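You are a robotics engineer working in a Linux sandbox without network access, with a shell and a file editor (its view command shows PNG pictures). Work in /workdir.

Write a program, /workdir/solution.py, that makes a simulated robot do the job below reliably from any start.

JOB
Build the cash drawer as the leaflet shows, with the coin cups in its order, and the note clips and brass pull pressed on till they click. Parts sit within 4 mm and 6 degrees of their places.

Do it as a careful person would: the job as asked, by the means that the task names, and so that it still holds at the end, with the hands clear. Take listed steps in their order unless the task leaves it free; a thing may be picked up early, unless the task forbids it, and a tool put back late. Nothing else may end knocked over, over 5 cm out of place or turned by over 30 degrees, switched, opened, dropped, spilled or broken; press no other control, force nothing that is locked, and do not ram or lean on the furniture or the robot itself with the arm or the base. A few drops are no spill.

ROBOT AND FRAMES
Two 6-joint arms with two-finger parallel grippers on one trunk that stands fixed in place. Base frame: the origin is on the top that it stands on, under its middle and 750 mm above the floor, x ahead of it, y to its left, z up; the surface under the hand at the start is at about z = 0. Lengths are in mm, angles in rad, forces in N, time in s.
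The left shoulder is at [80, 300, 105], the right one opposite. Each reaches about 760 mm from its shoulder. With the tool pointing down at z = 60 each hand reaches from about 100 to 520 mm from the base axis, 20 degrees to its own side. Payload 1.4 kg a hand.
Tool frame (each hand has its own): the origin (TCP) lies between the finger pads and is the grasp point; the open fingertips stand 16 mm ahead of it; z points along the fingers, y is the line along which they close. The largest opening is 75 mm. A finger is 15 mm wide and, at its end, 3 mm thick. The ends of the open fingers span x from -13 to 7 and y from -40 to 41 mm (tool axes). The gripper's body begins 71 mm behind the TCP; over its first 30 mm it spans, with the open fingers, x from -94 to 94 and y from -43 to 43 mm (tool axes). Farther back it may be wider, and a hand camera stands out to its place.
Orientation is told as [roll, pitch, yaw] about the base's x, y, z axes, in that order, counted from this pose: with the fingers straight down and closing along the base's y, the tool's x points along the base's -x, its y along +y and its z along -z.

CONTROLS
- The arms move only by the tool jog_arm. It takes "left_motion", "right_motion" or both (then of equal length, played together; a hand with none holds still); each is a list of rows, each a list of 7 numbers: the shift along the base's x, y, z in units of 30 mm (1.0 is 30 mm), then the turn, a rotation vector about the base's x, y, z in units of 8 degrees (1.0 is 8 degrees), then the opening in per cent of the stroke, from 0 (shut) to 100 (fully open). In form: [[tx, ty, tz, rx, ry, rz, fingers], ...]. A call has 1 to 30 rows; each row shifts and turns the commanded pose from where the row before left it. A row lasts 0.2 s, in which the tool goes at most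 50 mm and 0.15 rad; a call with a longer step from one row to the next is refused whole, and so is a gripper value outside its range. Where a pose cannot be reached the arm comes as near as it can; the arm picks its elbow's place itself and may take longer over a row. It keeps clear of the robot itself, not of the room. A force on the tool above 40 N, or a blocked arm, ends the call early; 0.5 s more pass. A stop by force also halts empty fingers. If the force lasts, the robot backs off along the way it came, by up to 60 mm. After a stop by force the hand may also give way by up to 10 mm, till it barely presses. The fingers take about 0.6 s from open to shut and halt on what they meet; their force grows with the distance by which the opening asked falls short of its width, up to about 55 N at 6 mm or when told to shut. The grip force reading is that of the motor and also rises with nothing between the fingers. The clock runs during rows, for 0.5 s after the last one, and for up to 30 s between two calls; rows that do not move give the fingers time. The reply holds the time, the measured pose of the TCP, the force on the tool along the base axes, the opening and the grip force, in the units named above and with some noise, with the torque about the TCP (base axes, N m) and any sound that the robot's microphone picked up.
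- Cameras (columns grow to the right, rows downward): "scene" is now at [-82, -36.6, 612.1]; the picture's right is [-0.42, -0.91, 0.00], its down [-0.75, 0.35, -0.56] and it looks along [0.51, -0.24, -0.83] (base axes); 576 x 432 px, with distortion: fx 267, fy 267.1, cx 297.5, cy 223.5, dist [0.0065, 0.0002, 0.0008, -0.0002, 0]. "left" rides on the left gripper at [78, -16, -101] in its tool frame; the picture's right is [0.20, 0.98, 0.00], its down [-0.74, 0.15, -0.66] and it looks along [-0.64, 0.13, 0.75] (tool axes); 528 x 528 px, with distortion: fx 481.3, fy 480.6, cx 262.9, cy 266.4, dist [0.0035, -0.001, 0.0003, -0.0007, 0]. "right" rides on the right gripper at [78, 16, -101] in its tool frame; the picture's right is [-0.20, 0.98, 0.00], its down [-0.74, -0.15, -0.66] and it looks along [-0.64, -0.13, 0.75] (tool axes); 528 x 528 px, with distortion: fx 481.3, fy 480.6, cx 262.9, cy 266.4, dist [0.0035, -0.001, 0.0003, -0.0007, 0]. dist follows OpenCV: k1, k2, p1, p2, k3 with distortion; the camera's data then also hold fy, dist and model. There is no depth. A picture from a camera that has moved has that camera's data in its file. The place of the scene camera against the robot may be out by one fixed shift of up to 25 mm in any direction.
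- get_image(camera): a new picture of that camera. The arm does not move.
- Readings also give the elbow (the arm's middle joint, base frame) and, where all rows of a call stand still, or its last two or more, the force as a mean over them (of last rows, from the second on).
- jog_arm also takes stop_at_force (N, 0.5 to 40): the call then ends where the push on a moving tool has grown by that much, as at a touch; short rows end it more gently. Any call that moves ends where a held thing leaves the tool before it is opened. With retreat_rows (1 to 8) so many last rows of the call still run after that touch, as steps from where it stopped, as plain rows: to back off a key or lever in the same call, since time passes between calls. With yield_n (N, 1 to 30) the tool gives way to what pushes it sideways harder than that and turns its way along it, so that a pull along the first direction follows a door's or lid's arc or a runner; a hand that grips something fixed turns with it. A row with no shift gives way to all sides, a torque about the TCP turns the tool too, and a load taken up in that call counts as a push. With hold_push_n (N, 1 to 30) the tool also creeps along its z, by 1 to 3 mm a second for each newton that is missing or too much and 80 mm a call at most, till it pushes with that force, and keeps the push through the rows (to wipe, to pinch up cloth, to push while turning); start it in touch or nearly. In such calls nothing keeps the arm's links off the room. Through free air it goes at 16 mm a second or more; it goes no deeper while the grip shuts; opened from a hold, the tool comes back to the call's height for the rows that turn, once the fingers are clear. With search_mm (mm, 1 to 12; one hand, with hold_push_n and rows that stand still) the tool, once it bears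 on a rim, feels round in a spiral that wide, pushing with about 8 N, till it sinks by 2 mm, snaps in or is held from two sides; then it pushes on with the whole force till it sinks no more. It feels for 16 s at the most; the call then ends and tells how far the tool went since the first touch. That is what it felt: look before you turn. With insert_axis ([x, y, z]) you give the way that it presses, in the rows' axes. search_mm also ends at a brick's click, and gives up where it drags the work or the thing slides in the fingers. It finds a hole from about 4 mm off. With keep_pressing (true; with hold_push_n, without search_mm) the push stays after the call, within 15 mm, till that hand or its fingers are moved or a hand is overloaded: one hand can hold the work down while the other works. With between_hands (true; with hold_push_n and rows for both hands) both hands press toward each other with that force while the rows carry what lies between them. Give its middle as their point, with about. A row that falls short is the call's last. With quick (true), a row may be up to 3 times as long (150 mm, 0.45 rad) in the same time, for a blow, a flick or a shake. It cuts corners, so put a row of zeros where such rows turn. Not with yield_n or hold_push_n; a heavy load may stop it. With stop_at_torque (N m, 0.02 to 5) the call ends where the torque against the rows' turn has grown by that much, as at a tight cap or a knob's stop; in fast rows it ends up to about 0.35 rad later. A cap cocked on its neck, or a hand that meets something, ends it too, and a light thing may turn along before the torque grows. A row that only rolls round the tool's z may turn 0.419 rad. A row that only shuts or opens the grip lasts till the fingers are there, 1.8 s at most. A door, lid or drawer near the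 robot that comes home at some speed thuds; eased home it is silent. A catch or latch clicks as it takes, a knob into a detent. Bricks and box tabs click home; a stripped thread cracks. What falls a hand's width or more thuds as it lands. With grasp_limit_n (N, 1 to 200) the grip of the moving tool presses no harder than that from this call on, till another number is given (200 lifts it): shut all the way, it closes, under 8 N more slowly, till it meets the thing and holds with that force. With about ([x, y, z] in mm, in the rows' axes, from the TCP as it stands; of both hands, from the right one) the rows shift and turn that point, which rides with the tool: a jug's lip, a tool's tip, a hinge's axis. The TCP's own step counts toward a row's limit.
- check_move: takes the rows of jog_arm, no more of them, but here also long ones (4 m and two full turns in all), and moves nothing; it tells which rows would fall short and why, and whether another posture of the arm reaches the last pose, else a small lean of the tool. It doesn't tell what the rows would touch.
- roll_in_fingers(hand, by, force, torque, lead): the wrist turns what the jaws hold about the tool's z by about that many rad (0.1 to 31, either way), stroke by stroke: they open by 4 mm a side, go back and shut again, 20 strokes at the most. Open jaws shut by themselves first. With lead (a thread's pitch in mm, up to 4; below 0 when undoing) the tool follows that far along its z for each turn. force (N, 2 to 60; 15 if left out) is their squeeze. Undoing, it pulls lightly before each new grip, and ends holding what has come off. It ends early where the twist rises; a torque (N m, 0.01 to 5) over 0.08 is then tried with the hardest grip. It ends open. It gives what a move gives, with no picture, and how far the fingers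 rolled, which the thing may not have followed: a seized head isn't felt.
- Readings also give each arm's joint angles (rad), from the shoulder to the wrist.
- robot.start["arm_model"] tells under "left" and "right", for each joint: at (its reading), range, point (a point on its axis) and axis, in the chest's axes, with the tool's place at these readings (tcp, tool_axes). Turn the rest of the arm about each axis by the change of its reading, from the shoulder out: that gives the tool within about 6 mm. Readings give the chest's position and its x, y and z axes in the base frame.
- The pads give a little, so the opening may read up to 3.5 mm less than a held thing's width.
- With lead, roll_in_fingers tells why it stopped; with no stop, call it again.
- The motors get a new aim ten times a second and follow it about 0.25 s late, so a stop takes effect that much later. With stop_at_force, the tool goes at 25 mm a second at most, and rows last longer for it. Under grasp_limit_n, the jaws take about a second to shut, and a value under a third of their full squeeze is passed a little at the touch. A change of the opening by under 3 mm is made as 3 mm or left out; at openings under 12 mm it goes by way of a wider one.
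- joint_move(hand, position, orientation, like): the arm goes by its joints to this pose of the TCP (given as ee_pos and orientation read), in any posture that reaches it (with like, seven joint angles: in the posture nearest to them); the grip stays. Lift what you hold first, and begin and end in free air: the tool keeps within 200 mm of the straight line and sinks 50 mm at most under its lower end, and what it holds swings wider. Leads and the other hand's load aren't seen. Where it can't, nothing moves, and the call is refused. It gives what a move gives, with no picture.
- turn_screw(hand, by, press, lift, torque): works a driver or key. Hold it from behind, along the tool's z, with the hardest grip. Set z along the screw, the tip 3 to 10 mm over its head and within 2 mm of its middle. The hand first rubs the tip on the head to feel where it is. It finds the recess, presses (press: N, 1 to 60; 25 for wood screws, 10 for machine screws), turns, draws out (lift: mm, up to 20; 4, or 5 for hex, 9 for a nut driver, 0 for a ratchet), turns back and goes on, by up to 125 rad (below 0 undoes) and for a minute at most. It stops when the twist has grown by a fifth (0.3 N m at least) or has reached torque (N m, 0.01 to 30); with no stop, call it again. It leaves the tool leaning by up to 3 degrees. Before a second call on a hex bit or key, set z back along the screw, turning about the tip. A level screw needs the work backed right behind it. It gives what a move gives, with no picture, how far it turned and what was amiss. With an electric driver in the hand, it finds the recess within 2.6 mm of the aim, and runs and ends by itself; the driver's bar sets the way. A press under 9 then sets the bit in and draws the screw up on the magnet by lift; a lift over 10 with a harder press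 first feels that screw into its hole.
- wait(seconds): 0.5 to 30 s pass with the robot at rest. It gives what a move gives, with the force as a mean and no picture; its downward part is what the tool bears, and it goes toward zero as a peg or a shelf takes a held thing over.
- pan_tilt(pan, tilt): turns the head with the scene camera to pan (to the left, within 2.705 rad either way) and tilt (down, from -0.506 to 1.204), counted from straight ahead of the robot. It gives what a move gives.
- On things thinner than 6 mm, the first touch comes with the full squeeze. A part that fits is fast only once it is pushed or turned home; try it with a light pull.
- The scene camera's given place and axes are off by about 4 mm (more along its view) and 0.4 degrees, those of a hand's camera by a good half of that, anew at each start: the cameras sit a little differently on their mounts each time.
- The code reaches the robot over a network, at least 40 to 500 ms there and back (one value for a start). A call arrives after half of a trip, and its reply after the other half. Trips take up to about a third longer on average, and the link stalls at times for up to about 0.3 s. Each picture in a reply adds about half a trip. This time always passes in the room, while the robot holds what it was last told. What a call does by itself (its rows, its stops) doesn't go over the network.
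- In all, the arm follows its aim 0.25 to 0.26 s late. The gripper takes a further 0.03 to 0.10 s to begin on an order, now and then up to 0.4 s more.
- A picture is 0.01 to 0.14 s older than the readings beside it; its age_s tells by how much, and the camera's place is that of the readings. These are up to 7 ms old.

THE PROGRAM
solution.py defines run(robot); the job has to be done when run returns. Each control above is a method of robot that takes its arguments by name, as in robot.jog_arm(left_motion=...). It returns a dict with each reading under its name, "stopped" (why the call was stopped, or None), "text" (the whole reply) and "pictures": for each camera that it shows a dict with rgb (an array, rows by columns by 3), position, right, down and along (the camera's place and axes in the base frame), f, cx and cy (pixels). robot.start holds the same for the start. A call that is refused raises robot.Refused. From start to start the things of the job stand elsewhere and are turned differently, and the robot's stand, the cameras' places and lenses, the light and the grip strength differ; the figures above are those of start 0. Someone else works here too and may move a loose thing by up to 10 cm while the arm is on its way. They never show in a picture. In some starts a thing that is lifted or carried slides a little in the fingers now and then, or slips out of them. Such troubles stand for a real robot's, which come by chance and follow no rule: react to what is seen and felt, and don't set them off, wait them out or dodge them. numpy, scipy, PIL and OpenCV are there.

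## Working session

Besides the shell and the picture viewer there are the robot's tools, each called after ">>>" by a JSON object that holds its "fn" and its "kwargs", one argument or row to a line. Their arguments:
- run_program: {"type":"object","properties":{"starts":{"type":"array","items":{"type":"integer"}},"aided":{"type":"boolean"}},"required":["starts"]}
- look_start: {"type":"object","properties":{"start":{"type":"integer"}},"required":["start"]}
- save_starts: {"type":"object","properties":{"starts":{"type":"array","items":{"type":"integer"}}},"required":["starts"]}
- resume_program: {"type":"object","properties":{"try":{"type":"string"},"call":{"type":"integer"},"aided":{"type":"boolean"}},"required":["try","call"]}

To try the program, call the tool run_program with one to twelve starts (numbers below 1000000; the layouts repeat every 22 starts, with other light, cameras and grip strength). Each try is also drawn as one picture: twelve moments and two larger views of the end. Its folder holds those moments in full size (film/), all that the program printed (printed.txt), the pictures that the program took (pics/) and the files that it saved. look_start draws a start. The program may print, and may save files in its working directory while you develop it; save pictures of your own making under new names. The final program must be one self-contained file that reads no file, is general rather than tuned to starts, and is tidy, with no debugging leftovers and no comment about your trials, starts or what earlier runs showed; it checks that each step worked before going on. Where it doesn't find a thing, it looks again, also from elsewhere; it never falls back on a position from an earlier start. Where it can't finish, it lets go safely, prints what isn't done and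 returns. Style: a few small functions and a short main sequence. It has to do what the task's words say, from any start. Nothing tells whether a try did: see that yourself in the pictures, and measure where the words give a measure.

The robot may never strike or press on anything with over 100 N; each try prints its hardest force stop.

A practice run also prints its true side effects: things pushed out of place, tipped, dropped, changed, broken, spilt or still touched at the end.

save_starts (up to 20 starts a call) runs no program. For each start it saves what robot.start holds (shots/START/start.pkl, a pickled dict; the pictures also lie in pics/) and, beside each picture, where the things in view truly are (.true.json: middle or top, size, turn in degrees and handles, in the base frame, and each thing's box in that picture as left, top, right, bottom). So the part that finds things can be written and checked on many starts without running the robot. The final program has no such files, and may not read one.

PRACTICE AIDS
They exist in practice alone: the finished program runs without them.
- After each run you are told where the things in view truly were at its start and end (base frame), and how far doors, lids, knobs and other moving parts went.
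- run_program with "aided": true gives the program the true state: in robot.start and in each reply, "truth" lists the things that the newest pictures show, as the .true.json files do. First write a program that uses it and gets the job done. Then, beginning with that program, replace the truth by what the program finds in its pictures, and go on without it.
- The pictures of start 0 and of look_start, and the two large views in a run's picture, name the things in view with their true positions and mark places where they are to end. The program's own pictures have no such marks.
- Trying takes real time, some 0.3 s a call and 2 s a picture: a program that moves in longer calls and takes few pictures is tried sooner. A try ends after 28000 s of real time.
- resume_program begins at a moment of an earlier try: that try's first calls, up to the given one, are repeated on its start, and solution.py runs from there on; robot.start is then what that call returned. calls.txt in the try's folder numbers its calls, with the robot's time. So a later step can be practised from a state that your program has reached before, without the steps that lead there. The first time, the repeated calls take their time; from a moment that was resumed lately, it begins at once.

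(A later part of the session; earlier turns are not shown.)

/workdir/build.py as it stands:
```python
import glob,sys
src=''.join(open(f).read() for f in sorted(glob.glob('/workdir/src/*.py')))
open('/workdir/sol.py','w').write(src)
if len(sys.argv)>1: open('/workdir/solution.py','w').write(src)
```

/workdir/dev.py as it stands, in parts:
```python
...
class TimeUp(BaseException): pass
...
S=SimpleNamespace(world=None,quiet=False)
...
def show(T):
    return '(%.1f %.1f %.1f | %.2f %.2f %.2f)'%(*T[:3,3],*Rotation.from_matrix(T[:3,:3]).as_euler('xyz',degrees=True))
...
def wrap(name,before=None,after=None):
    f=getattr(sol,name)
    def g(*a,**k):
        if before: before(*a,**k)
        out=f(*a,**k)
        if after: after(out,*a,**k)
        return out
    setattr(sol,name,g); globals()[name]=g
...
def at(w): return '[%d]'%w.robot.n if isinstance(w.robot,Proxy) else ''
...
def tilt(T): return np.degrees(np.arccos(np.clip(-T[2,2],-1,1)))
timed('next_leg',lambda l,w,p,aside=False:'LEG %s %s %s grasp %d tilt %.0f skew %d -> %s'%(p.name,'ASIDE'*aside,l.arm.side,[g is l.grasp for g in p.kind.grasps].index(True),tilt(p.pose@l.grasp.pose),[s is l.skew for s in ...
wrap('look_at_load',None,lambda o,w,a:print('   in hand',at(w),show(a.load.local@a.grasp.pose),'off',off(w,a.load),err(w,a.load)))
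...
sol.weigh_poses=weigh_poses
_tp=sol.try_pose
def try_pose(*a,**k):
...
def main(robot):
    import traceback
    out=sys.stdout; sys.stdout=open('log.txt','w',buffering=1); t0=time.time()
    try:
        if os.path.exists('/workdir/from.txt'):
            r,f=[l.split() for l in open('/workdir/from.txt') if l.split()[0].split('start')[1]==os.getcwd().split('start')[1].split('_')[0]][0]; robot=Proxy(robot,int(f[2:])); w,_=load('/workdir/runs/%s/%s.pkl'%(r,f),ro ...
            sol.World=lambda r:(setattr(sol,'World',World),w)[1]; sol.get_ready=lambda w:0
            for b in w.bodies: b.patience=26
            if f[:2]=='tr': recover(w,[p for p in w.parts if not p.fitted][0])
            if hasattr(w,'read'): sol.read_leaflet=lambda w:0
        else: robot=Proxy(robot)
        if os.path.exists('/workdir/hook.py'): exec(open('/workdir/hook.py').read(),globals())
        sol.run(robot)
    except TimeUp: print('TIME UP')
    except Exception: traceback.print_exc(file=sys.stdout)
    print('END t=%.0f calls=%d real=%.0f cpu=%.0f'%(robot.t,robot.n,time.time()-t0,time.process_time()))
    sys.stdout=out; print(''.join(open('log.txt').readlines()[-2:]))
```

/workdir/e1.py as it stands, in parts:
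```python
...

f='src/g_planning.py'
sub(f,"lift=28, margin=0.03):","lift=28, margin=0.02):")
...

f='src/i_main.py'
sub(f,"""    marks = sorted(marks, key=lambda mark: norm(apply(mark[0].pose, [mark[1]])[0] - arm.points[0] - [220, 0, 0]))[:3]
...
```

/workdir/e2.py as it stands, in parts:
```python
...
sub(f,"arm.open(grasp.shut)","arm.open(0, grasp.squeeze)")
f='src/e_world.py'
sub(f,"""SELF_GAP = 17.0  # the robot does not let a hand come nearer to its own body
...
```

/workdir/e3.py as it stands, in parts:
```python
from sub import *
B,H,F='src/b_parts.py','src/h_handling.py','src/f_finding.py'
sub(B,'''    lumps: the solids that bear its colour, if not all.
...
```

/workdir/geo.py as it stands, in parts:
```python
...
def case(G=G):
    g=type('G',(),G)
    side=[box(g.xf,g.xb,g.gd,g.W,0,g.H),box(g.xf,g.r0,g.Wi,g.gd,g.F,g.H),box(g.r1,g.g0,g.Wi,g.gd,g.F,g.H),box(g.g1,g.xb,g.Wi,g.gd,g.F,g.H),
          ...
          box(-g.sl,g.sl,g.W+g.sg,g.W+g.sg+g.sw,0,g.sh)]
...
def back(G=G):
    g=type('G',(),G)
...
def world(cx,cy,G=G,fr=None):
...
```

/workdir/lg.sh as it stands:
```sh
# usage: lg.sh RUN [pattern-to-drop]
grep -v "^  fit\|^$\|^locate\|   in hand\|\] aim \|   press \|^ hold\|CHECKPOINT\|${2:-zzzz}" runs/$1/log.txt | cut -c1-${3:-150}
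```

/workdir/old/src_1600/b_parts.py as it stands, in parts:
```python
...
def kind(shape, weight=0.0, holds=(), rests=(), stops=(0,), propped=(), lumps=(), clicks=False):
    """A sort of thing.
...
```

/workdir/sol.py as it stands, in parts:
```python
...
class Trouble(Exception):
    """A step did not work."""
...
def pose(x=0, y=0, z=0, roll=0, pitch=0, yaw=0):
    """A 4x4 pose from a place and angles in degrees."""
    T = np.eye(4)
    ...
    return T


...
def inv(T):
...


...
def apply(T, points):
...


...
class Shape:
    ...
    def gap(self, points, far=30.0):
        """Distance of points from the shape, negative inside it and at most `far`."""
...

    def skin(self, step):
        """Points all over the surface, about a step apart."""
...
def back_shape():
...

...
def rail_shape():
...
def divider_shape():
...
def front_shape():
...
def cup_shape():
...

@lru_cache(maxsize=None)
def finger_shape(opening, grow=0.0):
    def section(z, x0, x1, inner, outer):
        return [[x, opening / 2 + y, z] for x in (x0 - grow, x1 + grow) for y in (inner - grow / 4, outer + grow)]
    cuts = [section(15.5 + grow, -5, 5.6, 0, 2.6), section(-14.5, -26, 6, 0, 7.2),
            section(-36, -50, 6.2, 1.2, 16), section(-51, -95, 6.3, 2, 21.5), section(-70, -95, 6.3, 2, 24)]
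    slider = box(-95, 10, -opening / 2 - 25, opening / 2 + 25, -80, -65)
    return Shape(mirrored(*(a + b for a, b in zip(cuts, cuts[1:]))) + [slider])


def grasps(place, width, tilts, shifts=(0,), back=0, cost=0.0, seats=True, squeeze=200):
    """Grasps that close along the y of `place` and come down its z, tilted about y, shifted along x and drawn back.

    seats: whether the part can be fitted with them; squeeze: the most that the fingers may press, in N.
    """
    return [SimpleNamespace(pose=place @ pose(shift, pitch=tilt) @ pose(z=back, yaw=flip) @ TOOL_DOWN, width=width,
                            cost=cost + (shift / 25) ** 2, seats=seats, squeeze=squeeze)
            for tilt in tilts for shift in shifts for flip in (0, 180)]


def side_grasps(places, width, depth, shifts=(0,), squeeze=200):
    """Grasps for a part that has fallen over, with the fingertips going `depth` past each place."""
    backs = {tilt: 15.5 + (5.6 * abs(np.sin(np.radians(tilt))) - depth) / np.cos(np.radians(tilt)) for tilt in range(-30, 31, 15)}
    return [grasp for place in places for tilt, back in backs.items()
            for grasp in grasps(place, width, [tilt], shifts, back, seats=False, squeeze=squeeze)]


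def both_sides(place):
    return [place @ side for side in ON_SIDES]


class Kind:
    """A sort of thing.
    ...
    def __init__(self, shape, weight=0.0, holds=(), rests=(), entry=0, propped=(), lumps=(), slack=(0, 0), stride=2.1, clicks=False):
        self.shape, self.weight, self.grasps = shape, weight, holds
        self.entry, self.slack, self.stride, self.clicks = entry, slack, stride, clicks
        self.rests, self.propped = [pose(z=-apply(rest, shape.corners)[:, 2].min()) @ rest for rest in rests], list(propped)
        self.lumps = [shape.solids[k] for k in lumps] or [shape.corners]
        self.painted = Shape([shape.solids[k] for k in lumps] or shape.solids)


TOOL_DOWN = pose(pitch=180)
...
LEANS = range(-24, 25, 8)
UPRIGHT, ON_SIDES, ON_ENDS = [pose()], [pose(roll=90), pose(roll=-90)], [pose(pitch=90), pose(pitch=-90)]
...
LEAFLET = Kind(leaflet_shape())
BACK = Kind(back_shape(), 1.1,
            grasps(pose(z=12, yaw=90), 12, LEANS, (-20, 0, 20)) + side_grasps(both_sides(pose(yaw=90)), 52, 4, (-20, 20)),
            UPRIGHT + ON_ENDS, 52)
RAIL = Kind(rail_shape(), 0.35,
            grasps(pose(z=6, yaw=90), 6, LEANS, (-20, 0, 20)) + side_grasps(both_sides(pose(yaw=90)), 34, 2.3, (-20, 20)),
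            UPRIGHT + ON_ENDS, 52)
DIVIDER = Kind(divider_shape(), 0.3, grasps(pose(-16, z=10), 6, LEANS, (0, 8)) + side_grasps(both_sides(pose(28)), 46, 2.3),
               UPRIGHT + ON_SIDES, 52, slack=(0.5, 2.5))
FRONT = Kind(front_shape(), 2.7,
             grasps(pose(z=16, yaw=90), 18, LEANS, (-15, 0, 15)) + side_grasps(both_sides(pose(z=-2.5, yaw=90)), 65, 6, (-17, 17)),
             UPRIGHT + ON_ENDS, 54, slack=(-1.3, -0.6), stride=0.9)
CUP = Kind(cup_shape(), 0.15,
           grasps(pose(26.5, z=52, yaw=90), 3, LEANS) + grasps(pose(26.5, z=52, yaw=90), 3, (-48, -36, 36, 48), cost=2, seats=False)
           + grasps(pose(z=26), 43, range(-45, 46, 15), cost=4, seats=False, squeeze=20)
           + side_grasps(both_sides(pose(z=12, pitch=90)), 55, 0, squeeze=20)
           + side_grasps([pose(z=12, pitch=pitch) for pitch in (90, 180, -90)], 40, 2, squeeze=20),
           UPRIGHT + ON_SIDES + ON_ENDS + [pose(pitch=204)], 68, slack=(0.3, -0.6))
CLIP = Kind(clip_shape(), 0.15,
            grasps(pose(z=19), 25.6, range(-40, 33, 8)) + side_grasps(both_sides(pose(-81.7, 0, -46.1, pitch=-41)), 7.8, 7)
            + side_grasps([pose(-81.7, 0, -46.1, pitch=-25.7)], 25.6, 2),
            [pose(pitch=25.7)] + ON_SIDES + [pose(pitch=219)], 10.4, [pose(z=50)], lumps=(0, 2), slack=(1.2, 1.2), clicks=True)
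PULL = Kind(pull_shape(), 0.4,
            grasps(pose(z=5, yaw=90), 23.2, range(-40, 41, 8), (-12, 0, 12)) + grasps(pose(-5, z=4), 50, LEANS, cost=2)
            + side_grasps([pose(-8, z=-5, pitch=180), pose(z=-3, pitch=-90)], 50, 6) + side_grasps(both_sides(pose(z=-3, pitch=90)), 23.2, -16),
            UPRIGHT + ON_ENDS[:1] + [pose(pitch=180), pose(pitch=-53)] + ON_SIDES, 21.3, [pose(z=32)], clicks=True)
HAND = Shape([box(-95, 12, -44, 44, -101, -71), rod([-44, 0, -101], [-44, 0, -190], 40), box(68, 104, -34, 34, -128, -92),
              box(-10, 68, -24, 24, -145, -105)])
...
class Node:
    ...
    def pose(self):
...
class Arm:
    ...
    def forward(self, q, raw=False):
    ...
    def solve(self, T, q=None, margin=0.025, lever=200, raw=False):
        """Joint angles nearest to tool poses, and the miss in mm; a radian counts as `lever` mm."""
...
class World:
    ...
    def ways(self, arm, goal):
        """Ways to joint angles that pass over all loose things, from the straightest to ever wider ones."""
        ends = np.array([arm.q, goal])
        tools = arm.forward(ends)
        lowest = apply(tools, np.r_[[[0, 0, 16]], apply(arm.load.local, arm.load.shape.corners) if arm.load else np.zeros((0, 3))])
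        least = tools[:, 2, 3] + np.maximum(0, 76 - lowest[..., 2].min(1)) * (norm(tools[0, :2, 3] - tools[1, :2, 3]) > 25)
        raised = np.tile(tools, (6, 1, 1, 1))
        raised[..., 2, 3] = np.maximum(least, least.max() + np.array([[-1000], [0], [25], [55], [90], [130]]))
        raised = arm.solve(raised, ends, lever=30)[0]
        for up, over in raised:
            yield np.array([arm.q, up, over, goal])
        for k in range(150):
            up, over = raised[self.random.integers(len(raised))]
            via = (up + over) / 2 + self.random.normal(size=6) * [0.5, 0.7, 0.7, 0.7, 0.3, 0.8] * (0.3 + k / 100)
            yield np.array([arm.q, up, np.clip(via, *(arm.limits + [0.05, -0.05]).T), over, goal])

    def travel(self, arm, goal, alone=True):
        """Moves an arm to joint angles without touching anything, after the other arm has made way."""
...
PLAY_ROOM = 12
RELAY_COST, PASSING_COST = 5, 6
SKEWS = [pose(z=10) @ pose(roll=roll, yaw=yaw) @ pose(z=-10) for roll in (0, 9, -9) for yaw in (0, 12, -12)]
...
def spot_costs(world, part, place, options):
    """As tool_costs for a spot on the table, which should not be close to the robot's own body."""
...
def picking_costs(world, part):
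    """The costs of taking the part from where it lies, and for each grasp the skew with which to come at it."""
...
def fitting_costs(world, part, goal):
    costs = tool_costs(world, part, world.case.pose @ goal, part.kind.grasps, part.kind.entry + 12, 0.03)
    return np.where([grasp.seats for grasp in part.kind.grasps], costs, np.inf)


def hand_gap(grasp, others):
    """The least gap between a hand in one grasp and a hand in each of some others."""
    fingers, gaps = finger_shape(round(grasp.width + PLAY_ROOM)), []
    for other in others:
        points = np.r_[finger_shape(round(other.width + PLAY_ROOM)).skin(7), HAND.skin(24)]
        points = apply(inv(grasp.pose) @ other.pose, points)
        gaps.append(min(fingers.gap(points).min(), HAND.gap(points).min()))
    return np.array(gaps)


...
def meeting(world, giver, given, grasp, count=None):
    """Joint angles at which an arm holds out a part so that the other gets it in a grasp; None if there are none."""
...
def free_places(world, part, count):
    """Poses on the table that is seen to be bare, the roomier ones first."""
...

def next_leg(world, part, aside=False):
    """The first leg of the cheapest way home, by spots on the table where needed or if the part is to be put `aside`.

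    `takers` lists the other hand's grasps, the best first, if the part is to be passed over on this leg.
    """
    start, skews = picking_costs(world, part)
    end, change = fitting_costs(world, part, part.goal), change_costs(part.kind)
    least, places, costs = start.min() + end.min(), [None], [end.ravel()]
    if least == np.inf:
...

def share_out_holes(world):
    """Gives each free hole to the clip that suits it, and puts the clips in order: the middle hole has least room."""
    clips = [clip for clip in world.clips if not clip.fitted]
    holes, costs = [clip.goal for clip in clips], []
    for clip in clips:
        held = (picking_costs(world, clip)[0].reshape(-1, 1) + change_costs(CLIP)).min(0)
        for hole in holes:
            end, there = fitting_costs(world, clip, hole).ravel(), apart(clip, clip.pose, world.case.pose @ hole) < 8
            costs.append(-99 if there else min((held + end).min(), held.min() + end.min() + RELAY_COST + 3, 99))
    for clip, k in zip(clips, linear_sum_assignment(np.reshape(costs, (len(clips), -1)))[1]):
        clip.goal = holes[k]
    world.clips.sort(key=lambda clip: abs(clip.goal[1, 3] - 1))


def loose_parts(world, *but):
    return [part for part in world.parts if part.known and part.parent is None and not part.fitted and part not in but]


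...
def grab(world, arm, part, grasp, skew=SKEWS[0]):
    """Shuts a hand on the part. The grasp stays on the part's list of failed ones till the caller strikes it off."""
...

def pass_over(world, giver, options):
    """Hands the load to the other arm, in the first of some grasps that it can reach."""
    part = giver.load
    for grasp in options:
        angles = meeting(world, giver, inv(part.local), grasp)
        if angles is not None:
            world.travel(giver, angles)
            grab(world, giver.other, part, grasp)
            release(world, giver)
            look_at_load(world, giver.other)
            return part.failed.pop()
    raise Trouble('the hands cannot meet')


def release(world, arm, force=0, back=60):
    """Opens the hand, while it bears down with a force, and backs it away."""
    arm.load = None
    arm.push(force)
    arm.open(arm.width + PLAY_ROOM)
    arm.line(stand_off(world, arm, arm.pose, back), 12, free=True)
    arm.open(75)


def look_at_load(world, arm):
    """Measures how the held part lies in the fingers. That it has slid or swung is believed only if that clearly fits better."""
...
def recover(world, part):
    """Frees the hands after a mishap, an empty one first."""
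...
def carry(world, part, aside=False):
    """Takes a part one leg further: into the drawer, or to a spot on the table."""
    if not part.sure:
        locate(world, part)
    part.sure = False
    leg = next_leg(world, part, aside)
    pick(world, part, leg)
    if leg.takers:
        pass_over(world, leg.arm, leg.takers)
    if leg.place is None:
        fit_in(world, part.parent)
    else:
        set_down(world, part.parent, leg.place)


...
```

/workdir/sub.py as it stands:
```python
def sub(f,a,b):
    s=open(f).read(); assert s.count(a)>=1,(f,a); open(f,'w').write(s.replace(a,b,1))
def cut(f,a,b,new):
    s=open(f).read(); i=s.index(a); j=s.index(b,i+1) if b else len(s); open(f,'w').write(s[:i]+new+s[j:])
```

```bash
cd /workdir && cat > e.py <<'E'
from sub import *
f='src/b_parts.py'
cut(f,'def grasps(','def both_sides','''def grasps(place, width, tilts, shifts=(0,), back=0, cost=0.0, uses=('pick', 'take', 'fit'), squeeze=200):
    """Grasps that close along the y of `place` and come down its z, tilted about y, shifted along x and drawn back.

    uses: whether they serve to pick the part up, to take it from the other hand and to fit it; squeeze: the most force, in N.
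    """
    return [SimpleNamespace(pose=place @ pose(shift, pitch=tilt) @ pose(z=back, yaw=flip) @ TOOL_DOWN, width=width,
                            cost=cost + abs(shift) / 30, uses=uses, squeeze=squeeze)
            for tilt in tilts for shift in shifts for flip in (0, 180)]


def side_grasps(places, width, depth, shifts=(0,), cost=0.0, squeeze=200):
    """Grasps for a part that has fallen over, with the fingertips going `depth` past each place."""
    backs = {tilt: 15.5 + (5.6 * abs(np.sin(np.radians(tilt))) - depth) / np.cos(np.radians(tilt)) for tilt in range(-30, 31, 15)}
    return [grasp for place in places for tilt, back in backs.items()
            for grasp in grasps(place, width, [tilt], shifts, back, cost, ['pick'], squeeze)]


def flat_grasps(place, width, depth, shifts):
    """Grasps on both edges of a fallen board: deep ones where it lies hollow, else shallow or askew."""
    sides = both_sides(place)
    askew = [side @ pose(z=-width / 120 * abs(roll), roll=roll) for side in sides for roll in (17, -17)]
    return (side_grasps(sides, width, depth + 7, shifts) + side_grasps(sides, width, depth, shifts, 2)
            + side_grasps(askew, width, depth, shifts, 6))


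def passing_grasps(place, width, shifts):
    """Grasps on a board's faces that leave its middle free for the other hand."""
    return grasps(place, width, range(-40, 41, 20), shifts, cost=2, uses=('pick', 'take'))


''')
cut(f,'BACK = Kind(','CLIP = Kind(','''BACK = Kind(back_shape(), 1.1,
            grasps(pose(z=12, yaw=90), 12, LEANS, (-20, 0, 20)) + passing_grasps(pose(z=12, yaw=90), 12, (-62, 62))
            + flat_grasps(pose(yaw=90), 52, 4, (-70, -25, 25, 70)), UPRIGHT + ON_ENDS, 52)
RAIL = Kind(rail_shape(), 0.35,
            grasps(pose(z=6, yaw=90), 6, LEANS, (-20, 0, 20)) + passing_grasps(pose(z=6, yaw=90), 6, (-68, 68))
            + flat_grasps(pose(yaw=90), 34, 2.3, (-75, -25, 25, 75)), UPRIGHT + ON_ENDS, 52)
DIVIDER = Kind(divider_shape(), 0.3,
               grasps(pose(-16, z=10), 6, LEANS, (0, 8)) + passing_grasps(pose(z=12), 6, (35, 65)) + passing_grasps(pose(z=2), 6, [-65])
               + flat_grasps(pose(), 46, 2.3, (0, 30, 60)) + flat_grasps(pose(z=-6), 34, 2.3, [-60]),
               UPRIGHT + ON_SIDES, 52, slack=(0.5, 2.5))
FRONT = Kind(front_shape(), 2.7,
             grasps(pose(z=16, yaw=90), 18, LEANS, (-15, 0, 15)) + passing_grasps(pose(z=16, yaw=90), 18, (-45, 45))
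             + flat_grasps(pose(z=-2.5, yaw=90), 65, 6, (-15, 15)), UPRIGHT + ON_ENDS, 54, slack=(-1.3, -0.6), stride=0.9)
CUP = Kind(cup_shape(), 0.15,
           grasps(pose(26.5, z=52, yaw=90), 3, LEANS) + grasps(pose(26.5, z=52, yaw=90), 3, (-48, -36, 36, 48), cost=2, uses=['pick'])
           + grasps(pose(z=26), 43, range(-45, 46, 15), cost=4, uses=['pick'], squeeze=20)
           + side_grasps(both_sides(pose(z=12, pitch=90)), 55, 0, squeeze=20)
           + side_grasps([pose(z=12, pitch=pitch) for pitch in (90, 180, -90)], 40, 2, squeeze=20),
           UPRIGHT + ON_SIDES + ON_ENDS + [pose(pitch=204)], 68, slack=(0.3, -0.6))
''')
sub(f,"""        self.entry, self.slack,""","""        for number, grasp in enumerate(holds):
            grasp.number = number
        self.entry, self.slack,""")
f='src/g_planning.py'
sub(f,"return np.where([grasp.seats for grasp in part.kind.grasps], costs, np.inf)","return np.where(['fit' in grasp.uses for grasp in part.kind.grasps], costs, np.inf)")
cut(f,'def hand_gap(','@lru_cache(maxsize=None)\ndef holding_out','''@lru_cache(maxsize=None)
def passing_costs(kind):
    """What it costs to pass a part from each grasp to each other one; infinite where the hands would touch."""
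    costs = np.full((len(kind.grasps),) * 2, np.inf)
    givers = [grasp for grasp in kind.grasps if 'fit' not in grasp.uses]
    for taker in (grasp for grasp in kind.grasps if 'take' in grasp.uses):
        hand = np.r_[finger_shape(round(taker.width + PLAY_ROOM)).skin(7), HAND.skin(24)]
        for width, group in itertools.groupby(givers, lambda grasp: grasp.width):
            numbers, poses = zip(*((grasp.number, grasp.pose) for grasp in group))
            points = apply(inv(np.array(poses)) @ taker.pose, hand)
            gaps = np.minimum(finger_shape(round(min(75, width + PLAY_ROOM))).gap(points), HAND.gap(points)).min(1)
            costs[numbers, taker.number] = np.where(gaps > 6, PASSING_COST + (30 - gaps) / 6, np.inf)
    return costs


@lru_cache(maxsize=None)
def change_costs(kind):
    """What it costs to get from each grasp of each arm to each other: by keeping it, or by passing the part over, or over and back."""
    passing = passing_costs(kind)
    keeping = np.where(np.eye(len(passing)), 0, np.inf)
    for grasp in kind.grasps:
        if 'take' in grasp.uses:
            keeping = np.minimum(keeping, passing[:, [grasp.number]] + passing[grasp.number])
    return np.block([[keeping, passing], [passing, keeping]])


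''')
cut(f,'def next_leg(','def share_out_holes','''def relays(world, part, start, end, aside):
    """The part's place (None) and, where needed or if it is to be put `aside`, spots on the table that lead there.

    With each come the costs of getting home from it in each grasp of each arm.
    """
    change, least = change_costs(part.kind), start.min() + end.min()
    held = (start[:, None] + change).min(0)
    places, costs, taken, onward = [None], [end], [np.full(end.size, np.inf)], np.array([np.inf if aside else 0])
    spots = free_places(world, part, 240) if (held + end + onward).min() > least + RELAY_COST else []
    for first in range(0, len(spots), 20):
        for place in spots[first:first + 20]:
            places.append(place)
            costs.append(spot_costs(world, part, place, part.kind.grasps).ravel())
            taken.append((costs[-1][:, None] + change).min(0))
        legs = np.array([(row + costs).min(1) for row in taken]) + RELAY_COST * (1 + 2 * part.kind.topples)
        rest = np.r_[0, legs[1:, 0]]
        for _ in range(3):
            rest = np.minimum(rest, (legs + rest).min(1))
        onward = np.r_[onward[0], rest[1:]]
        if ((held + costs).min(1) + onward).min() < least + RELAY_COST + 3 + first / 12:
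            break
    return places, costs + onward[:, None]


def handovers(world, arm, first, last, kind, wanted):
    """For each passing on the way from one grasp to another, what each grasp of the taker is worth; None if the hands cannot meet.

    `wanted` holds the costs of ending in each grasp with this arm and with the other.
    """
    passing = passing_costs(kind)
    if last >= len(passing):
        steps, costs = [first, last - len(passing)], [wanted[1]]
    elif last != first:
        steps, costs = [first, (passing[first] + passing[:, last]).argmin(), last], [(passing + wanted[0]).min(1), wanted[0]]
    else:
        return []
    pairs = zip((arm, arm.other), steps, steps[1:])
    return costs if all(meeting(world, giver, kind.grasps[k].pose, kind.grasps[n], 400) is not None for giver, k, n in pairs) else None


def next_leg(world, part, aside=False):
    """The first leg of the cheapest way home: arm, grasp, handovers and the place to go to."""
    start, skews = picking_costs(world, part)
    end = fitting_costs(world, part, part.goal)
    if start.min() + end.min() == np.inf:
        raise Trouble('no grasp gets at it' if start.min() == np.inf else 'its place is out of reach')
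    places, costs = relays(world, part, start.ravel(), end.ravel(), aside)
    ways, count = start.reshape(-1, 1) + change_costs(part.kind), len(part.kind.grasps)
    while True:
        totals = (ways.min(0) + costs).min(1)
        if totals.min() == np.inf:
            raise Trouble('no grasp takes it to its place')
        wanted = costs[totals.argmin()]
        first, last = np.unravel_index((ways + wanted).argmin(), ways.shape)
        side, k = divmod(first, count)
        passes = handovers(world, world.arms[side], k, (last - side * count) % (2 * count), part.kind, np.roll(wanted.reshape(2, -1), side, 0))
        if passes is not None:
            return SimpleNamespace(arm=world.arms[side], grasp=part.kind.grasps[k], skew=SKEWS[skews[side, k]],
                                   passes=passes, place=places[totals.argmin()])
        ways[first, last] = np.inf


''')
sub(f,"""part.known and part.parent is None and not part.fitted""","""part.known and part.parent in (None, world.rack) and not part.fitted""")
sub('src/b_parts.py',"""        self.painted =""","""        self.topples = np.ptp(shape.corners, axis=0).min() < 8
        self.painted =""")
f='src/h_handling.py'
cut(f,'def pass_over(','def release','''def pass_over(world, giver, wanted):
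    """Hands the load to the other arm, in the cheapest grasp that it can reach; `wanted` holds what each will cost later."""
    part = giver.load
    costs = passing_costs(part.kind)[giver.grasp.number] + wanted
    for grasp in sorted(itertools.compress(part.kind.grasps, costs < np.inf), key=lambda grasp: costs[grasp.number]):
        angles = meeting(world, giver, inv(part.local), grasp)
        if angles is not None:
            world.travel(giver, angles)
            grab(world, giver.other, part, grasp)
            release(world, giver)
            look_at_load(world, giver.other)
            return part.failed.pop()
    raise Trouble('the hands cannot meet')


''')
sub('src/i_main.py',"""    if leg.takers:
        pass_over(world, leg.arm, leg.takers)
""","""    for wanted in leg.passes:
        pass_over(world, part.parent, wanted)
""")
sub('src/e_world.py',"""        for up, over in raised:
            yield np.array([arm.q, up, over, goal])
""","""        for up, over in raised if arm.load in self.boards else []:
            arc = np.linspace(up, over, 7)
            line = arm.forward(arc)
            line[:, :3, 3] = np.linspace(line[0, :3, 3], line[-1, :3, 3], len(line))
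            yield np.vstack([arm.q, arm.solve(line, arc, lever=30)[0], goal])
        for up, over in raised:
            yield np.array([arm.q, up, over, goal])
""")
sub('dev.py',"""'PASS '*bool(l.takers)+('home tilt %.0f'%tilt(w.case.pose@p.goal@(l.takers+[l.grasp])[0].pose) if l.place is None else show(l.place))""","""'PASS '*len(l.passes)+('home tilt %.0f'%tilt(w.case.pose@p.goal@l.grasp.pose) if l.place is None else show(l.place))""")
sub('dev.py',"""grasp %d tilt %.0f skew %d -> %s'%(p.name,'ASIDE'*aside,l.arm.side,[g is l.grasp for g in p.kind.grasps].index(True),""","""grasp %d w%d c%.1f tilt %.0f skew %d -> %s'%(p.name,'ASIDE'*aside,l.arm.side,l.grasp.number,l.grasp.width,l.grasp.cost,""")
E
python e.py; python build.py; python - <<'E'
from sol import *
import time
for n in 'BACK RAIL DIVIDER FRONT CUP CLIP PULL'.split():
    k=eval(n); t=time.time(); c=change_costs(k); print(n,len(k.grasps),k.topples,'%.1fs'%(time.time()-t),np.isfinite(passing_costs(k)).sum())
E
(python x25.py 023 0 5 30 1 6 > tmp/o1.txt 2>&1 &  python x25.py 023 2 3 7 12 13 4 > tmp/o2.txt 2>&1; wait); python x27.py | cut -c1-200
```

```text
BACK 382 False 5.2s 7314
RAIL 382 True 4.2s 8490
DIVIDER 378 True 4.0s 7266
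FRONT 222 False 2.6s 1810
CUP 86 False 0.2s 494
CLIP 50 False 0.1s 319
PULL 120 False 0.6s 1136
== 0 back board (493.1 -377.2 15.8 | -77.61 85.75 -82.28) pick costs L inf R 3.3 n [0 6] fit [inf  0.]
LEG back board  right grasp 213 w52 c4.3 tilt 19 skew 0 -> PASS (255.0 110.0 26.0 | 0.00 0.00 -166.43) 7s
== 5 back board (501.2 -396.2 23.2 | -0.00 41.02 3.98) pick costs L inf R inf n [0 0] fit [ inf 0.05]
   first ['oak front']
   TROUBLE no grasp gets at it
== 30 back board (358.5 -515.7 36.2 | 0.14 -56.72 -0.36) pick costs L inf R 4.3 n [ 0 16] fit [inf  0.]
LEG back board  right grasp 289 w52 c6.8 tilt 22 skew 0 -> PASS PASS home tilt 74 2s
== 1 cross rail (381.6 -512.4 19.9 | 29.02 89.73 31.12) pick costs L inf R 1.3 n [ 0 43] fit [inf  0.]
LEG cross rail  right grasp 201 w34 c2.8 tilt 0 skew 0 -> PASS PASS home tilt 90 6s
== 6 cross rail (365.1 -423.3 33.9 | -0.11 -0.80 -0.85) pick costs L inf R 0.0 n [ 0 54] fit [0.49 0.  ]
LEG cross rail  right grasp 20 w6 c0.0 tilt 1 skew 0 -> home tilt 0 0s
== 2 divider (314.2 -391.7 38.8 | 96.47 16.39 -60.92) pick costs L inf R 0.0 n [ 0 29] fit [1.58 0.  ]
LEG divider  right grasp 308 w34 c2.0 tilt 15 skew 0 -> PASS home tilt 90 5s
== 3 divider (330.1 -226.7 10.4 | -108.70 -2.47 -23.21) pick costs L inf R 6.9 n [0 5] fit [0.33 0.05]
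LEG divider  right grasp 342 w34 c8.0 tilt 3 skew 0 -> PASS home tilt 107 6s
== 7 divider (389.9 -24.4 50.4 | -100.22 -23.26 -65.46) pick costs L 1.1 R 3.1 n [27 19] fit [0.   4.99]
LEG divider  right grasp 206 w46 c8.0 tilt 9 skew 0 -> PASS home tilt 105 10s
== 12 divider (348.0 -518.6 19.9 | 89.56 -0.43 -81.12) pick costs L inf R 1.0 n [ 0 28] fit [inf  0.]
LEG divider  right grasp 312 w34 c2.0 tilt 1 skew 0 -> PASS PASS home tilt 90 6s
== 13 divider (349.5 -433.2 50.8 | -73.35 26.44 -56.25) pick costs L inf R 0.7 n [ 0 27] fit [inf  0.]
LEG divider  right grasp 318 w34 c4.0 tilt 15 skew 0 -> PASS PASS home tilt 90 14s
== 4 oak front (261.9 -81.3 88.4 | -5.44 0.41 0.58) pick costs L 0.4 R 0.0 n [15 21] fit [0.05 0.  ]
LEG oak front  right grasp 14 w18 c0.0 tilt 3 skew 0 -> home tilt 8 2s
```

```bash
cd /workdir && python - <<'E'
from sub import *
sub('src/b_parts.py',"side_grasps(sides, width, depth, shifts, 2)\n            + side_grasps(askew, width, depth, shifts, 6))","side_grasps(sides, width, depth, shifts, 3)\n            + side_grasps(askew, width, depth, shifts, 12))")
E
python build.py; ls runs/041_*/tr*.pkl runs/035_start40/tr*; cat from.txt; ls runs/041_start30/ | grep -v "^[ov]0"; tail -5 runs/041_start30/calls.txt; sed -n 138,146p runs/041_start30/calls.txt | cut -c1-150; grep -n "RECOVER" runs/041_start30/log.txt runs/041_start8/log.txt runs/035_start40/log.txt | head
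```

```text
runs/035_start40/tr0386.pkl
runs/035_start40/tr0420.pkl
runs/035_start40/tr0519.pkl
runs/035_start40/tr0633.pkl
runs/035_start40/tr0738.pkl
runs/035_start40/tr0846.pkl
runs/035_start40/tr0955.pkl
runs/035_start40/tr1053.pkl
runs/035_start40/tr1157.pkl
runs/035_start40/tr1259.pkl
runs/035_start40/tr1364.pkl
runs/035_start40/tr1473.pkl
runs/035_start40/tr1578.pkl
runs/035_start40/tr1687.pkl
runs/035_start40/tr1795.pkl
runs/035_start40/tr1903.pkl
runs/035_start40/tr2012.pkl
runs/035_start40/tr2125.pkl
runs/035_start40/tr2236.pkl
runs/035_start40/tr2345.pkl
runs/035_start40/tr2460.pkl
runs/035_start40/tr2565.pkl
runs/035_start40/tr2680.pkl
runs/035_start40/tr2785.pkl
runs/035_start40/tr2894.pkl
runs/035_start40/tr2999.pkl
runs/035_start40/tr3106.pkl
runs/035_start40/tr3211.pkl
runs/035_start40/tr3324.pkl
runs/035_start40/tr3431.pkl
runs/035_start40/tr3543.pkl
runs/035_start40/tr3648.pkl
runs/035_start40/tr3753.pkl
runs/035_start40/tr3864.pkl
runs/035_start40/tr3973.pkl
runs/035_start40/tr4078.pkl
runs/035_start40/tr4183.pkl
runs/035_start40/tr4288.pkl
runs/035_start40/travel1144.pkl
runs/035_start40/travel386.pkl
runs/035_start40/travel942.pkl
runs/041_start0/tr0123.pkl
runs/041_start0/travel123.pkl
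runs/041_start1/tr0249.pkl
runs/041_start1/travel108.pkl
runs/041_start1/travel249.pkl
runs/041_start12/tr0204.pkl
runs/041_start12/travel204.pkl
runs/041_start13/tr0227.pkl
runs/041_start13/travel227.pkl
runs/041_start2/tr0218.pkl
runs/041_start2/travel218.pkl
runs/041_start3/tr0259.pkl
runs/041_start3/travel259.pkl
runs/041_start30/tr0141.pkl
runs/041_start30/travel141.pkl
runs/041_start4/tr0289.pkl
runs/041_start4/travel289.pkl
runs/041_start5/tr0118.pkl
runs/041_start5/travel118.pkl
runs/041_start6/tr0175.pkl
runs/041_start6/travel175.pkl
runs/041_start7/tr0229.pkl
runs/041_start7/travel229.pkl
runs/041_start8/tr0136.pkl
runs/041_start8/tr0232.pkl
runs/041_start8/tr0331.pkl
runs/041_start8/tr0432.pkl
runs/041_start8/travel136.pkl
calls.txt
ck0112.pkl
drop.pkl
film
film.png
log.txt
pics
printed.txt
solution.py
tr0141.pkl
travel141.pkl
156 413.9 s get_image
157 418.0 s jog_arm
158 418.1 s get_image
159 423.3 s jog_arm
160 423.4 s get_image
138 384.7 s get_image
139 386.6 s jog_arm
140 387.7 s jog_arm
141 389.1 s jog_arm
142 390.6 s jog_arm
143 392.0 s jog_arm
144 393.4 s jog_arm
145 394.7 s jog_arm
146 396.3 s jog_arm
runs/041_start30/log.txt:138:RECOVER [141] [('left', 75.1, False), ('right', 0.0, True)]
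runs/041_start8/log.txt:124:RECOVER [136] [('left', 75.0, False), ('right', 0.0, True)]
runs/041_start8/log.txt:195:RECOVER [232] [('left', 75.0, False), ('right', 74.8, False)]
runs/041_start8/log.txt:251:RECOVER [331] [('left', 75.0, False), ('right', 74.8, False)]
runs/041_start8/log.txt:305:RECOVER [432] [('left', 75.0, False), ('right', 74.8, False)]
runs/035_start40/log.txt:435:RECOVER [386] [('left', 75.0, False), ('right', 0.0, True)]
runs/035_start40/log.txt:471:RECOVER [420] [('left', 75.0, False), ('right', 0.0, False)]
runs/035_start40/log.txt:553:RECOVER [519] [('left', 75.0, False), ('right', 75.0, False)]
runs/035_start40/log.txt:617:RECOVER [633] [('left', 75.0, False), ('right', 75.0, False)]
runs/035_start40/log.txt:673:RECOVER [738] [('left', 75.0, False), ('right', 75.0, False)]
cat: from.txt: No such file or directory
```

```bash
cd /workdir && cat > from.txt <<'E'
041_start8 tr0136
041_start30 tr0141
041_start0 tr0123
041_start5 tr0118
041_start1 tr0249
041_start2 tr0218
041_start3 tr0259
041_start7 tr0229
041_start12 tr0204
041_start13 tr0227
041_start4 tr0289
041_start6 tr0175
035_start40 tr0386
E
cat > stop_hook.py <<'E'
_adv=sol.advance; N0=robot.n
def advance(w,p):
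    if w.robot.n>N0+220: raise TimeUp()
    _adv(w,p)
    if p.fitted: raise TimeUp()
sol.advance=advance
E
cp stop_hook.py hook.py
python - <<'E'
from sub import *
sub('dev.py',"_tp=sol.try_pose","""_tb=sol.try_board
def try_board(*a):
    q=S.quiet; S.quiet=2
    try: t=_tb(*a)
    finally: S.quiet=q
    if t.score>8*len(a[1]) and not q: print('  board %d views %.2f/%d score %d'%(len(a[1]),t.share,t.weight,t.score),show(t.pose))
    return t
sol.try_board=try_board
wrap('examine_board',lambda w,p,x,e:print(' examine',x,at(w)))
_tp=sol.try_pose""")
E
python -c "import dev"
```

```text
(no output)
```

>>> {"fn": "resume_program", "kwargs": {
  "try": "041_start8",
  "call": 136,
  "aided": true
}}

```text
start 8: the program ran to its end; ended at 392 s after 0 calls; force stops 0; side effects: none; picture: runs/042_start8/film.png
truly, at the start (base frame, mm): notched cross rail middle [346.0, -510.0, 23.0], turned -90.0 degrees; drawer divider middle [270.0, -510.0, 29.0], turned -90.0 degrees; drawer divider middle [308.0, -510.0, 29.0], turned -90.0 degrees; grooved back board middle [388.0, -510.0, 32.0], turned -90.0 degrees; oak drawer front middle [440.0, -510.0, 41.0], turned -90.0 degrees; coin cup middle [245.0, 202.0, 27.0], turned -26.0 degrees; coin cup middle [67.0, -90.0, 27.0], turned 28.0 degrees; coin cup middle [292.0, 47.0, 27.0], turned -84.0 degrees; coin cup middle [190.0, 51.0, 27.0], turned -116.0 degrees; coin cup middle [318.0, 121.0, 27.0], turned 10.0 degrees; coin cup middle [160.0, -40.0, 27.0], turned 150.0 degrees; note clip middle [135.0, 160.0, 13.0], turned 156.0 degrees; note clip middle [426.0, 150.0, 34.0], turned -90.0 degrees; note clip middle [426.0, 100.0, 34.0], turned -90.0 degrees; brass edge pull middle [409.0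, 43.0, 23.0], turned -90.0 degrees; yellow plug middle [331.0, 330.0, 7.0], turned -90.0 degrees
truly, at the end (base frame, mm): notched cross rail middle [344.0, -510.0, 23.0], turned -90.0 degrees; drawer divider middle [270.0, -510.0, 29.0], turned -90.0 degrees; drawer divider middle [308.0, -510.0, 29.0], turned -90.0 degrees; grooved back board middle [371.0, -513.0, 28.0], turned -90.0 degrees; oak drawer front middle [440.0, -510.0, 41.0], turned -90.0 degrees; coin cup middle [245.0, 202.0, 27.0], turned -26.0 degrees; coin cup middle [67.0, -90.0, 27.0], turned 28.0 degrees; coin cup middle [292.0, 47.0, 27.0], turned -84.0 degrees; coin cup middle [209.0, 111.0, 27.0], turned -119.0 degrees; coin cup middle [318.0, 121.0, 27.0], turned 10.0 degrees; coin cup middle [160.0, -40.0, 27.0], turned 150.0 degrees; note clip middle [135.0, 160.0, 13.0], turned 156.0 degrees; note clip middle [426.0, 150.0, 34.0], turned -90.0 degrees; note clip middle [426.0, 100.0, 34.0], turned -90.0 degrees; brass edge pull middle [409.0, 43.0, 23.0], turned -90.0 degrees; cash drawer leaflet middle [610.0, -356.0, 133.0], turned -86.0 degrees
_pickle.PicklingError: Can't pickle <class 'sol.World'>: it's not the same object as sol.World
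END t=0 calls=136 real=0 cpu=1
```

```bash
cd /workdir && python - <<'E'
from sub import *
sub('dev.py',"sol.get_ready=lambda w:0","sol.get_ready=lambda w:f[:2]=='tr' and sol.recover(w,[p for p in w.parts if not p.fitted][0])")
sub('dev.py',"            if f[:2]=='tr': recover(w,[p for p in w.parts if not p.fitted][0])\n","")
E
```

```text
(no output)
```

>>> {"fn": "resume_program", "kwargs": {
  "try": "041_start8",
  "call": 136,
  "aided": true
}}

```text
start 8: the program ran to its end; ended at 392 s after 0 calls; force stops 0; side effects: none; picture: runs/043_start8/film.png
truly, at the start (base frame, mm): notched cross rail middle [346.0, -510.0, 23.0], turned -90.0 degrees; drawer divider middle [270.0, -510.0, 29.0], turned -90.0 degrees; drawer divider middle [308.0, -510.0, 29.0], turned -90.0 degrees; grooved back board middle [388.0, -510.0, 32.0], turned -90.0 degrees; oak drawer front middle [440.0, -510.0, 41.0], turned -90.0 degrees; coin cup middle [245.0, 202.0, 27.0], turned -26.0 degrees; coin cup middle [67.0, -90.0, 27.0], turned 28.0 degrees; coin cup middle [292.0, 47.0, 27.0], turned -84.0 degrees; coin cup middle [190.0, 51.0, 27.0], turned -116.0 degrees; coin cup middle [318.0, 121.0, 27.0], turned 10.0 degrees; coin cup middle [160.0, -40.0, 27.0], turned 150.0 degrees; note clip middle [135.0, 160.0, 13.0], turned 156.0 degrees; note clip middle [426.0, 150.0, 34.0], turned -90.0 degrees; note clip middle [426.0, 100.0, 34.0], turned -90.0 degrees; brass edge pull middle [409.0, 43.0, 23.0], turned -90.0 degrees; yellow plug middle [331.0, 330.0, 7.0], turned -90.0 degrees
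truly, at the end (base frame, mm): notched cross rail middle [344.0, -510.0, 23.0], turned -90.0 degrees; drawer divider middle [270.0, -510.0, 29.0], turned -90.0 degrees; drawer divider middle [308.0, -510.0, 29.0], turned -90.0 degrees; grooved back board middle [371.0, -513.0, 28.0], turned -90.0 degrees; oak drawer front middle [440.0, -510.0, 41.0], turned -90.0 degrees; coin cup middle [245.0, 202.0, 27.0], turned -26.0 degrees; coin cup middle [67.0, -90.0, 27.0], turned 28.0 degrees; coin cup middle [292.0, 47.0, 27.0], turned -84.0 degrees; coin cup middle [209.0, 111.0, 27.0], turned -119.0 degrees; coin cup middle [318.0, 121.0, 27.0], turned 10.0 degrees; coin cup middle [160.0, -40.0, 27.0], turned 150.0 degrees; note clip middle [135.0, 160.0, 13.0], turned 156.0 degrees; note clip middle [426.0, 150.0, 34.0], turned -90.0 degrees; note clip middle [426.0, 100.0, 34.0], turned -90.0 degrees; brass edge pull middle [409.0, 43.0, 23.0], turned -90.0 degrees; cash drawer leaflet middle [610.0, -356.0, 133.0], turned -86.0 degrees
NameError: name 'robot' is not defined
END t=0 calls=136 real=0 cpu=0
```

```bash
cd /workdir; sh lg.sh 043_start8 zzzz 200
```

```text
Traceback (most recent call last):
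  File "/workdir/dev.py", line 211, in main
    if os.path.exists('/workdir/hook.py'): exec(open('/workdir/hook.py').read(),globals())
                                           ~~~~^^^^^^^^^^^^^^^^^^^^^^^^^^^^^^^^^^^^^^^^^^^
  File "<string>", line 1, in <module>
NameError: name 'robot' is not defined
END t=0 calls=136 real=0 cpu=0
```

```bash
cd /workdir && cat > stop_hook.py <<'E'
_adv=sol.advance; N0=[]
def advance(w,p):
    N0.append(w.robot.n)
    if w.robot.n>N0[0]+220: raise TimeUp()
    _adv(w,p)
    if p.fitted: raise TimeUp()
sol.advance=advance
E
cp stop_hook.py hook.py
```

```text
(no output)
```

>>> {"fn": "resume_program", "kwargs": {
  "try": "041_start8",
  "call": 136,
  "aided": true
}}

```text
start 8: the program ran to its end; ended at 862 s after 200 calls; force stops 0; side effects: none; picture: runs/044_start8/film.png
truly, at the start (base frame, mm): notched cross rail middle [346.0, -510.0, 23.0], turned -90.0 degrees; drawer divider middle [270.0, -510.0, 29.0], turned -90.0 degrees; drawer divider middle [308.0, -510.0, 29.0], turned -90.0 degrees; grooved back board middle [388.0, -510.0, 32.0], turned -90.0 degrees; oak drawer front middle [440.0, -510.0, 41.0], turned -90.0 degrees; coin cup middle [245.0, 202.0, 27.0], turned -26.0 degrees; coin cup middle [67.0, -90.0, 27.0], turned 28.0 degrees; coin cup middle [292.0, 47.0, 27.0], turned -84.0 degrees; coin cup middle [190.0, 51.0, 27.0], turned -116.0 degrees; coin cup middle [318.0, 121.0, 27.0], turned 10.0 degrees; coin cup middle [160.0, -40.0, 27.0], turned 150.0 degrees; note clip middle [135.0, 160.0, 13.0], turned 156.0 degrees; note clip middle [426.0, 150.0, 34.0], turned -90.0 degrees; note clip middle [426.0, 100.0, 34.0], turned -90.0 degrees; brass edge pull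 middle [409.0, 43.0, 23.0], turned -90.0 degrees; yellow plug middle [331.0, 330.0, 7.0], turned -90.0 degrees
truly, at the end (base frame, mm): notched cross rail middle [346.0, -510.0, 23.0], turned -90.0 degrees; drawer divider middle [270.0, -510.0, 29.0], turned -90.0 degrees; drawer divider middle [486.0, -239.0, 23.0], turned -91.0 degrees; grooved back board middle [355.0, -512.0, 43.0], turned -90.0 degrees; oak drawer front middle [440.0, -510.0, 41.0], turned -90.0 degrees; coin cup middle [245.0, 202.0, 27.0], turned -26.0 degrees; coin cup middle [67.0, -90.0, 27.0], turned 28.0 degrees; coin cup middle [292.0, 47.0, 27.0], turned -84.0 degrees; coin cup middle [209.0, 111.0, 27.0], turned -119.0 degrees; coin cup middle [318.0, 121.0, 27.0], turned 10.0 degrees; coin cup middle [160.0, -40.0, 27.0], turned 150.0 degrees; note clip middle [135.0, 160.0, 13.0], turned 156.0 degrees; note clip middle [426.0, 150.0, 34.0], turned -90.0 degrees; note clip middle [426.0, 100.0, 34.0], turned -90.0 degrees; brass edge pull middle [409.0, 43.0, 23.0], turned -90.0 degrees; blue lead middle [238.0, 455.0, 3.0]
Not fitted: back board, cross rail, divider, divider, oak front, red cup, green cup, blue cup, yellow cup, black cup, white cup, note clip, note clip, note clip, brass pull
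END t=862 calls=336 real=596 cpu=161
```

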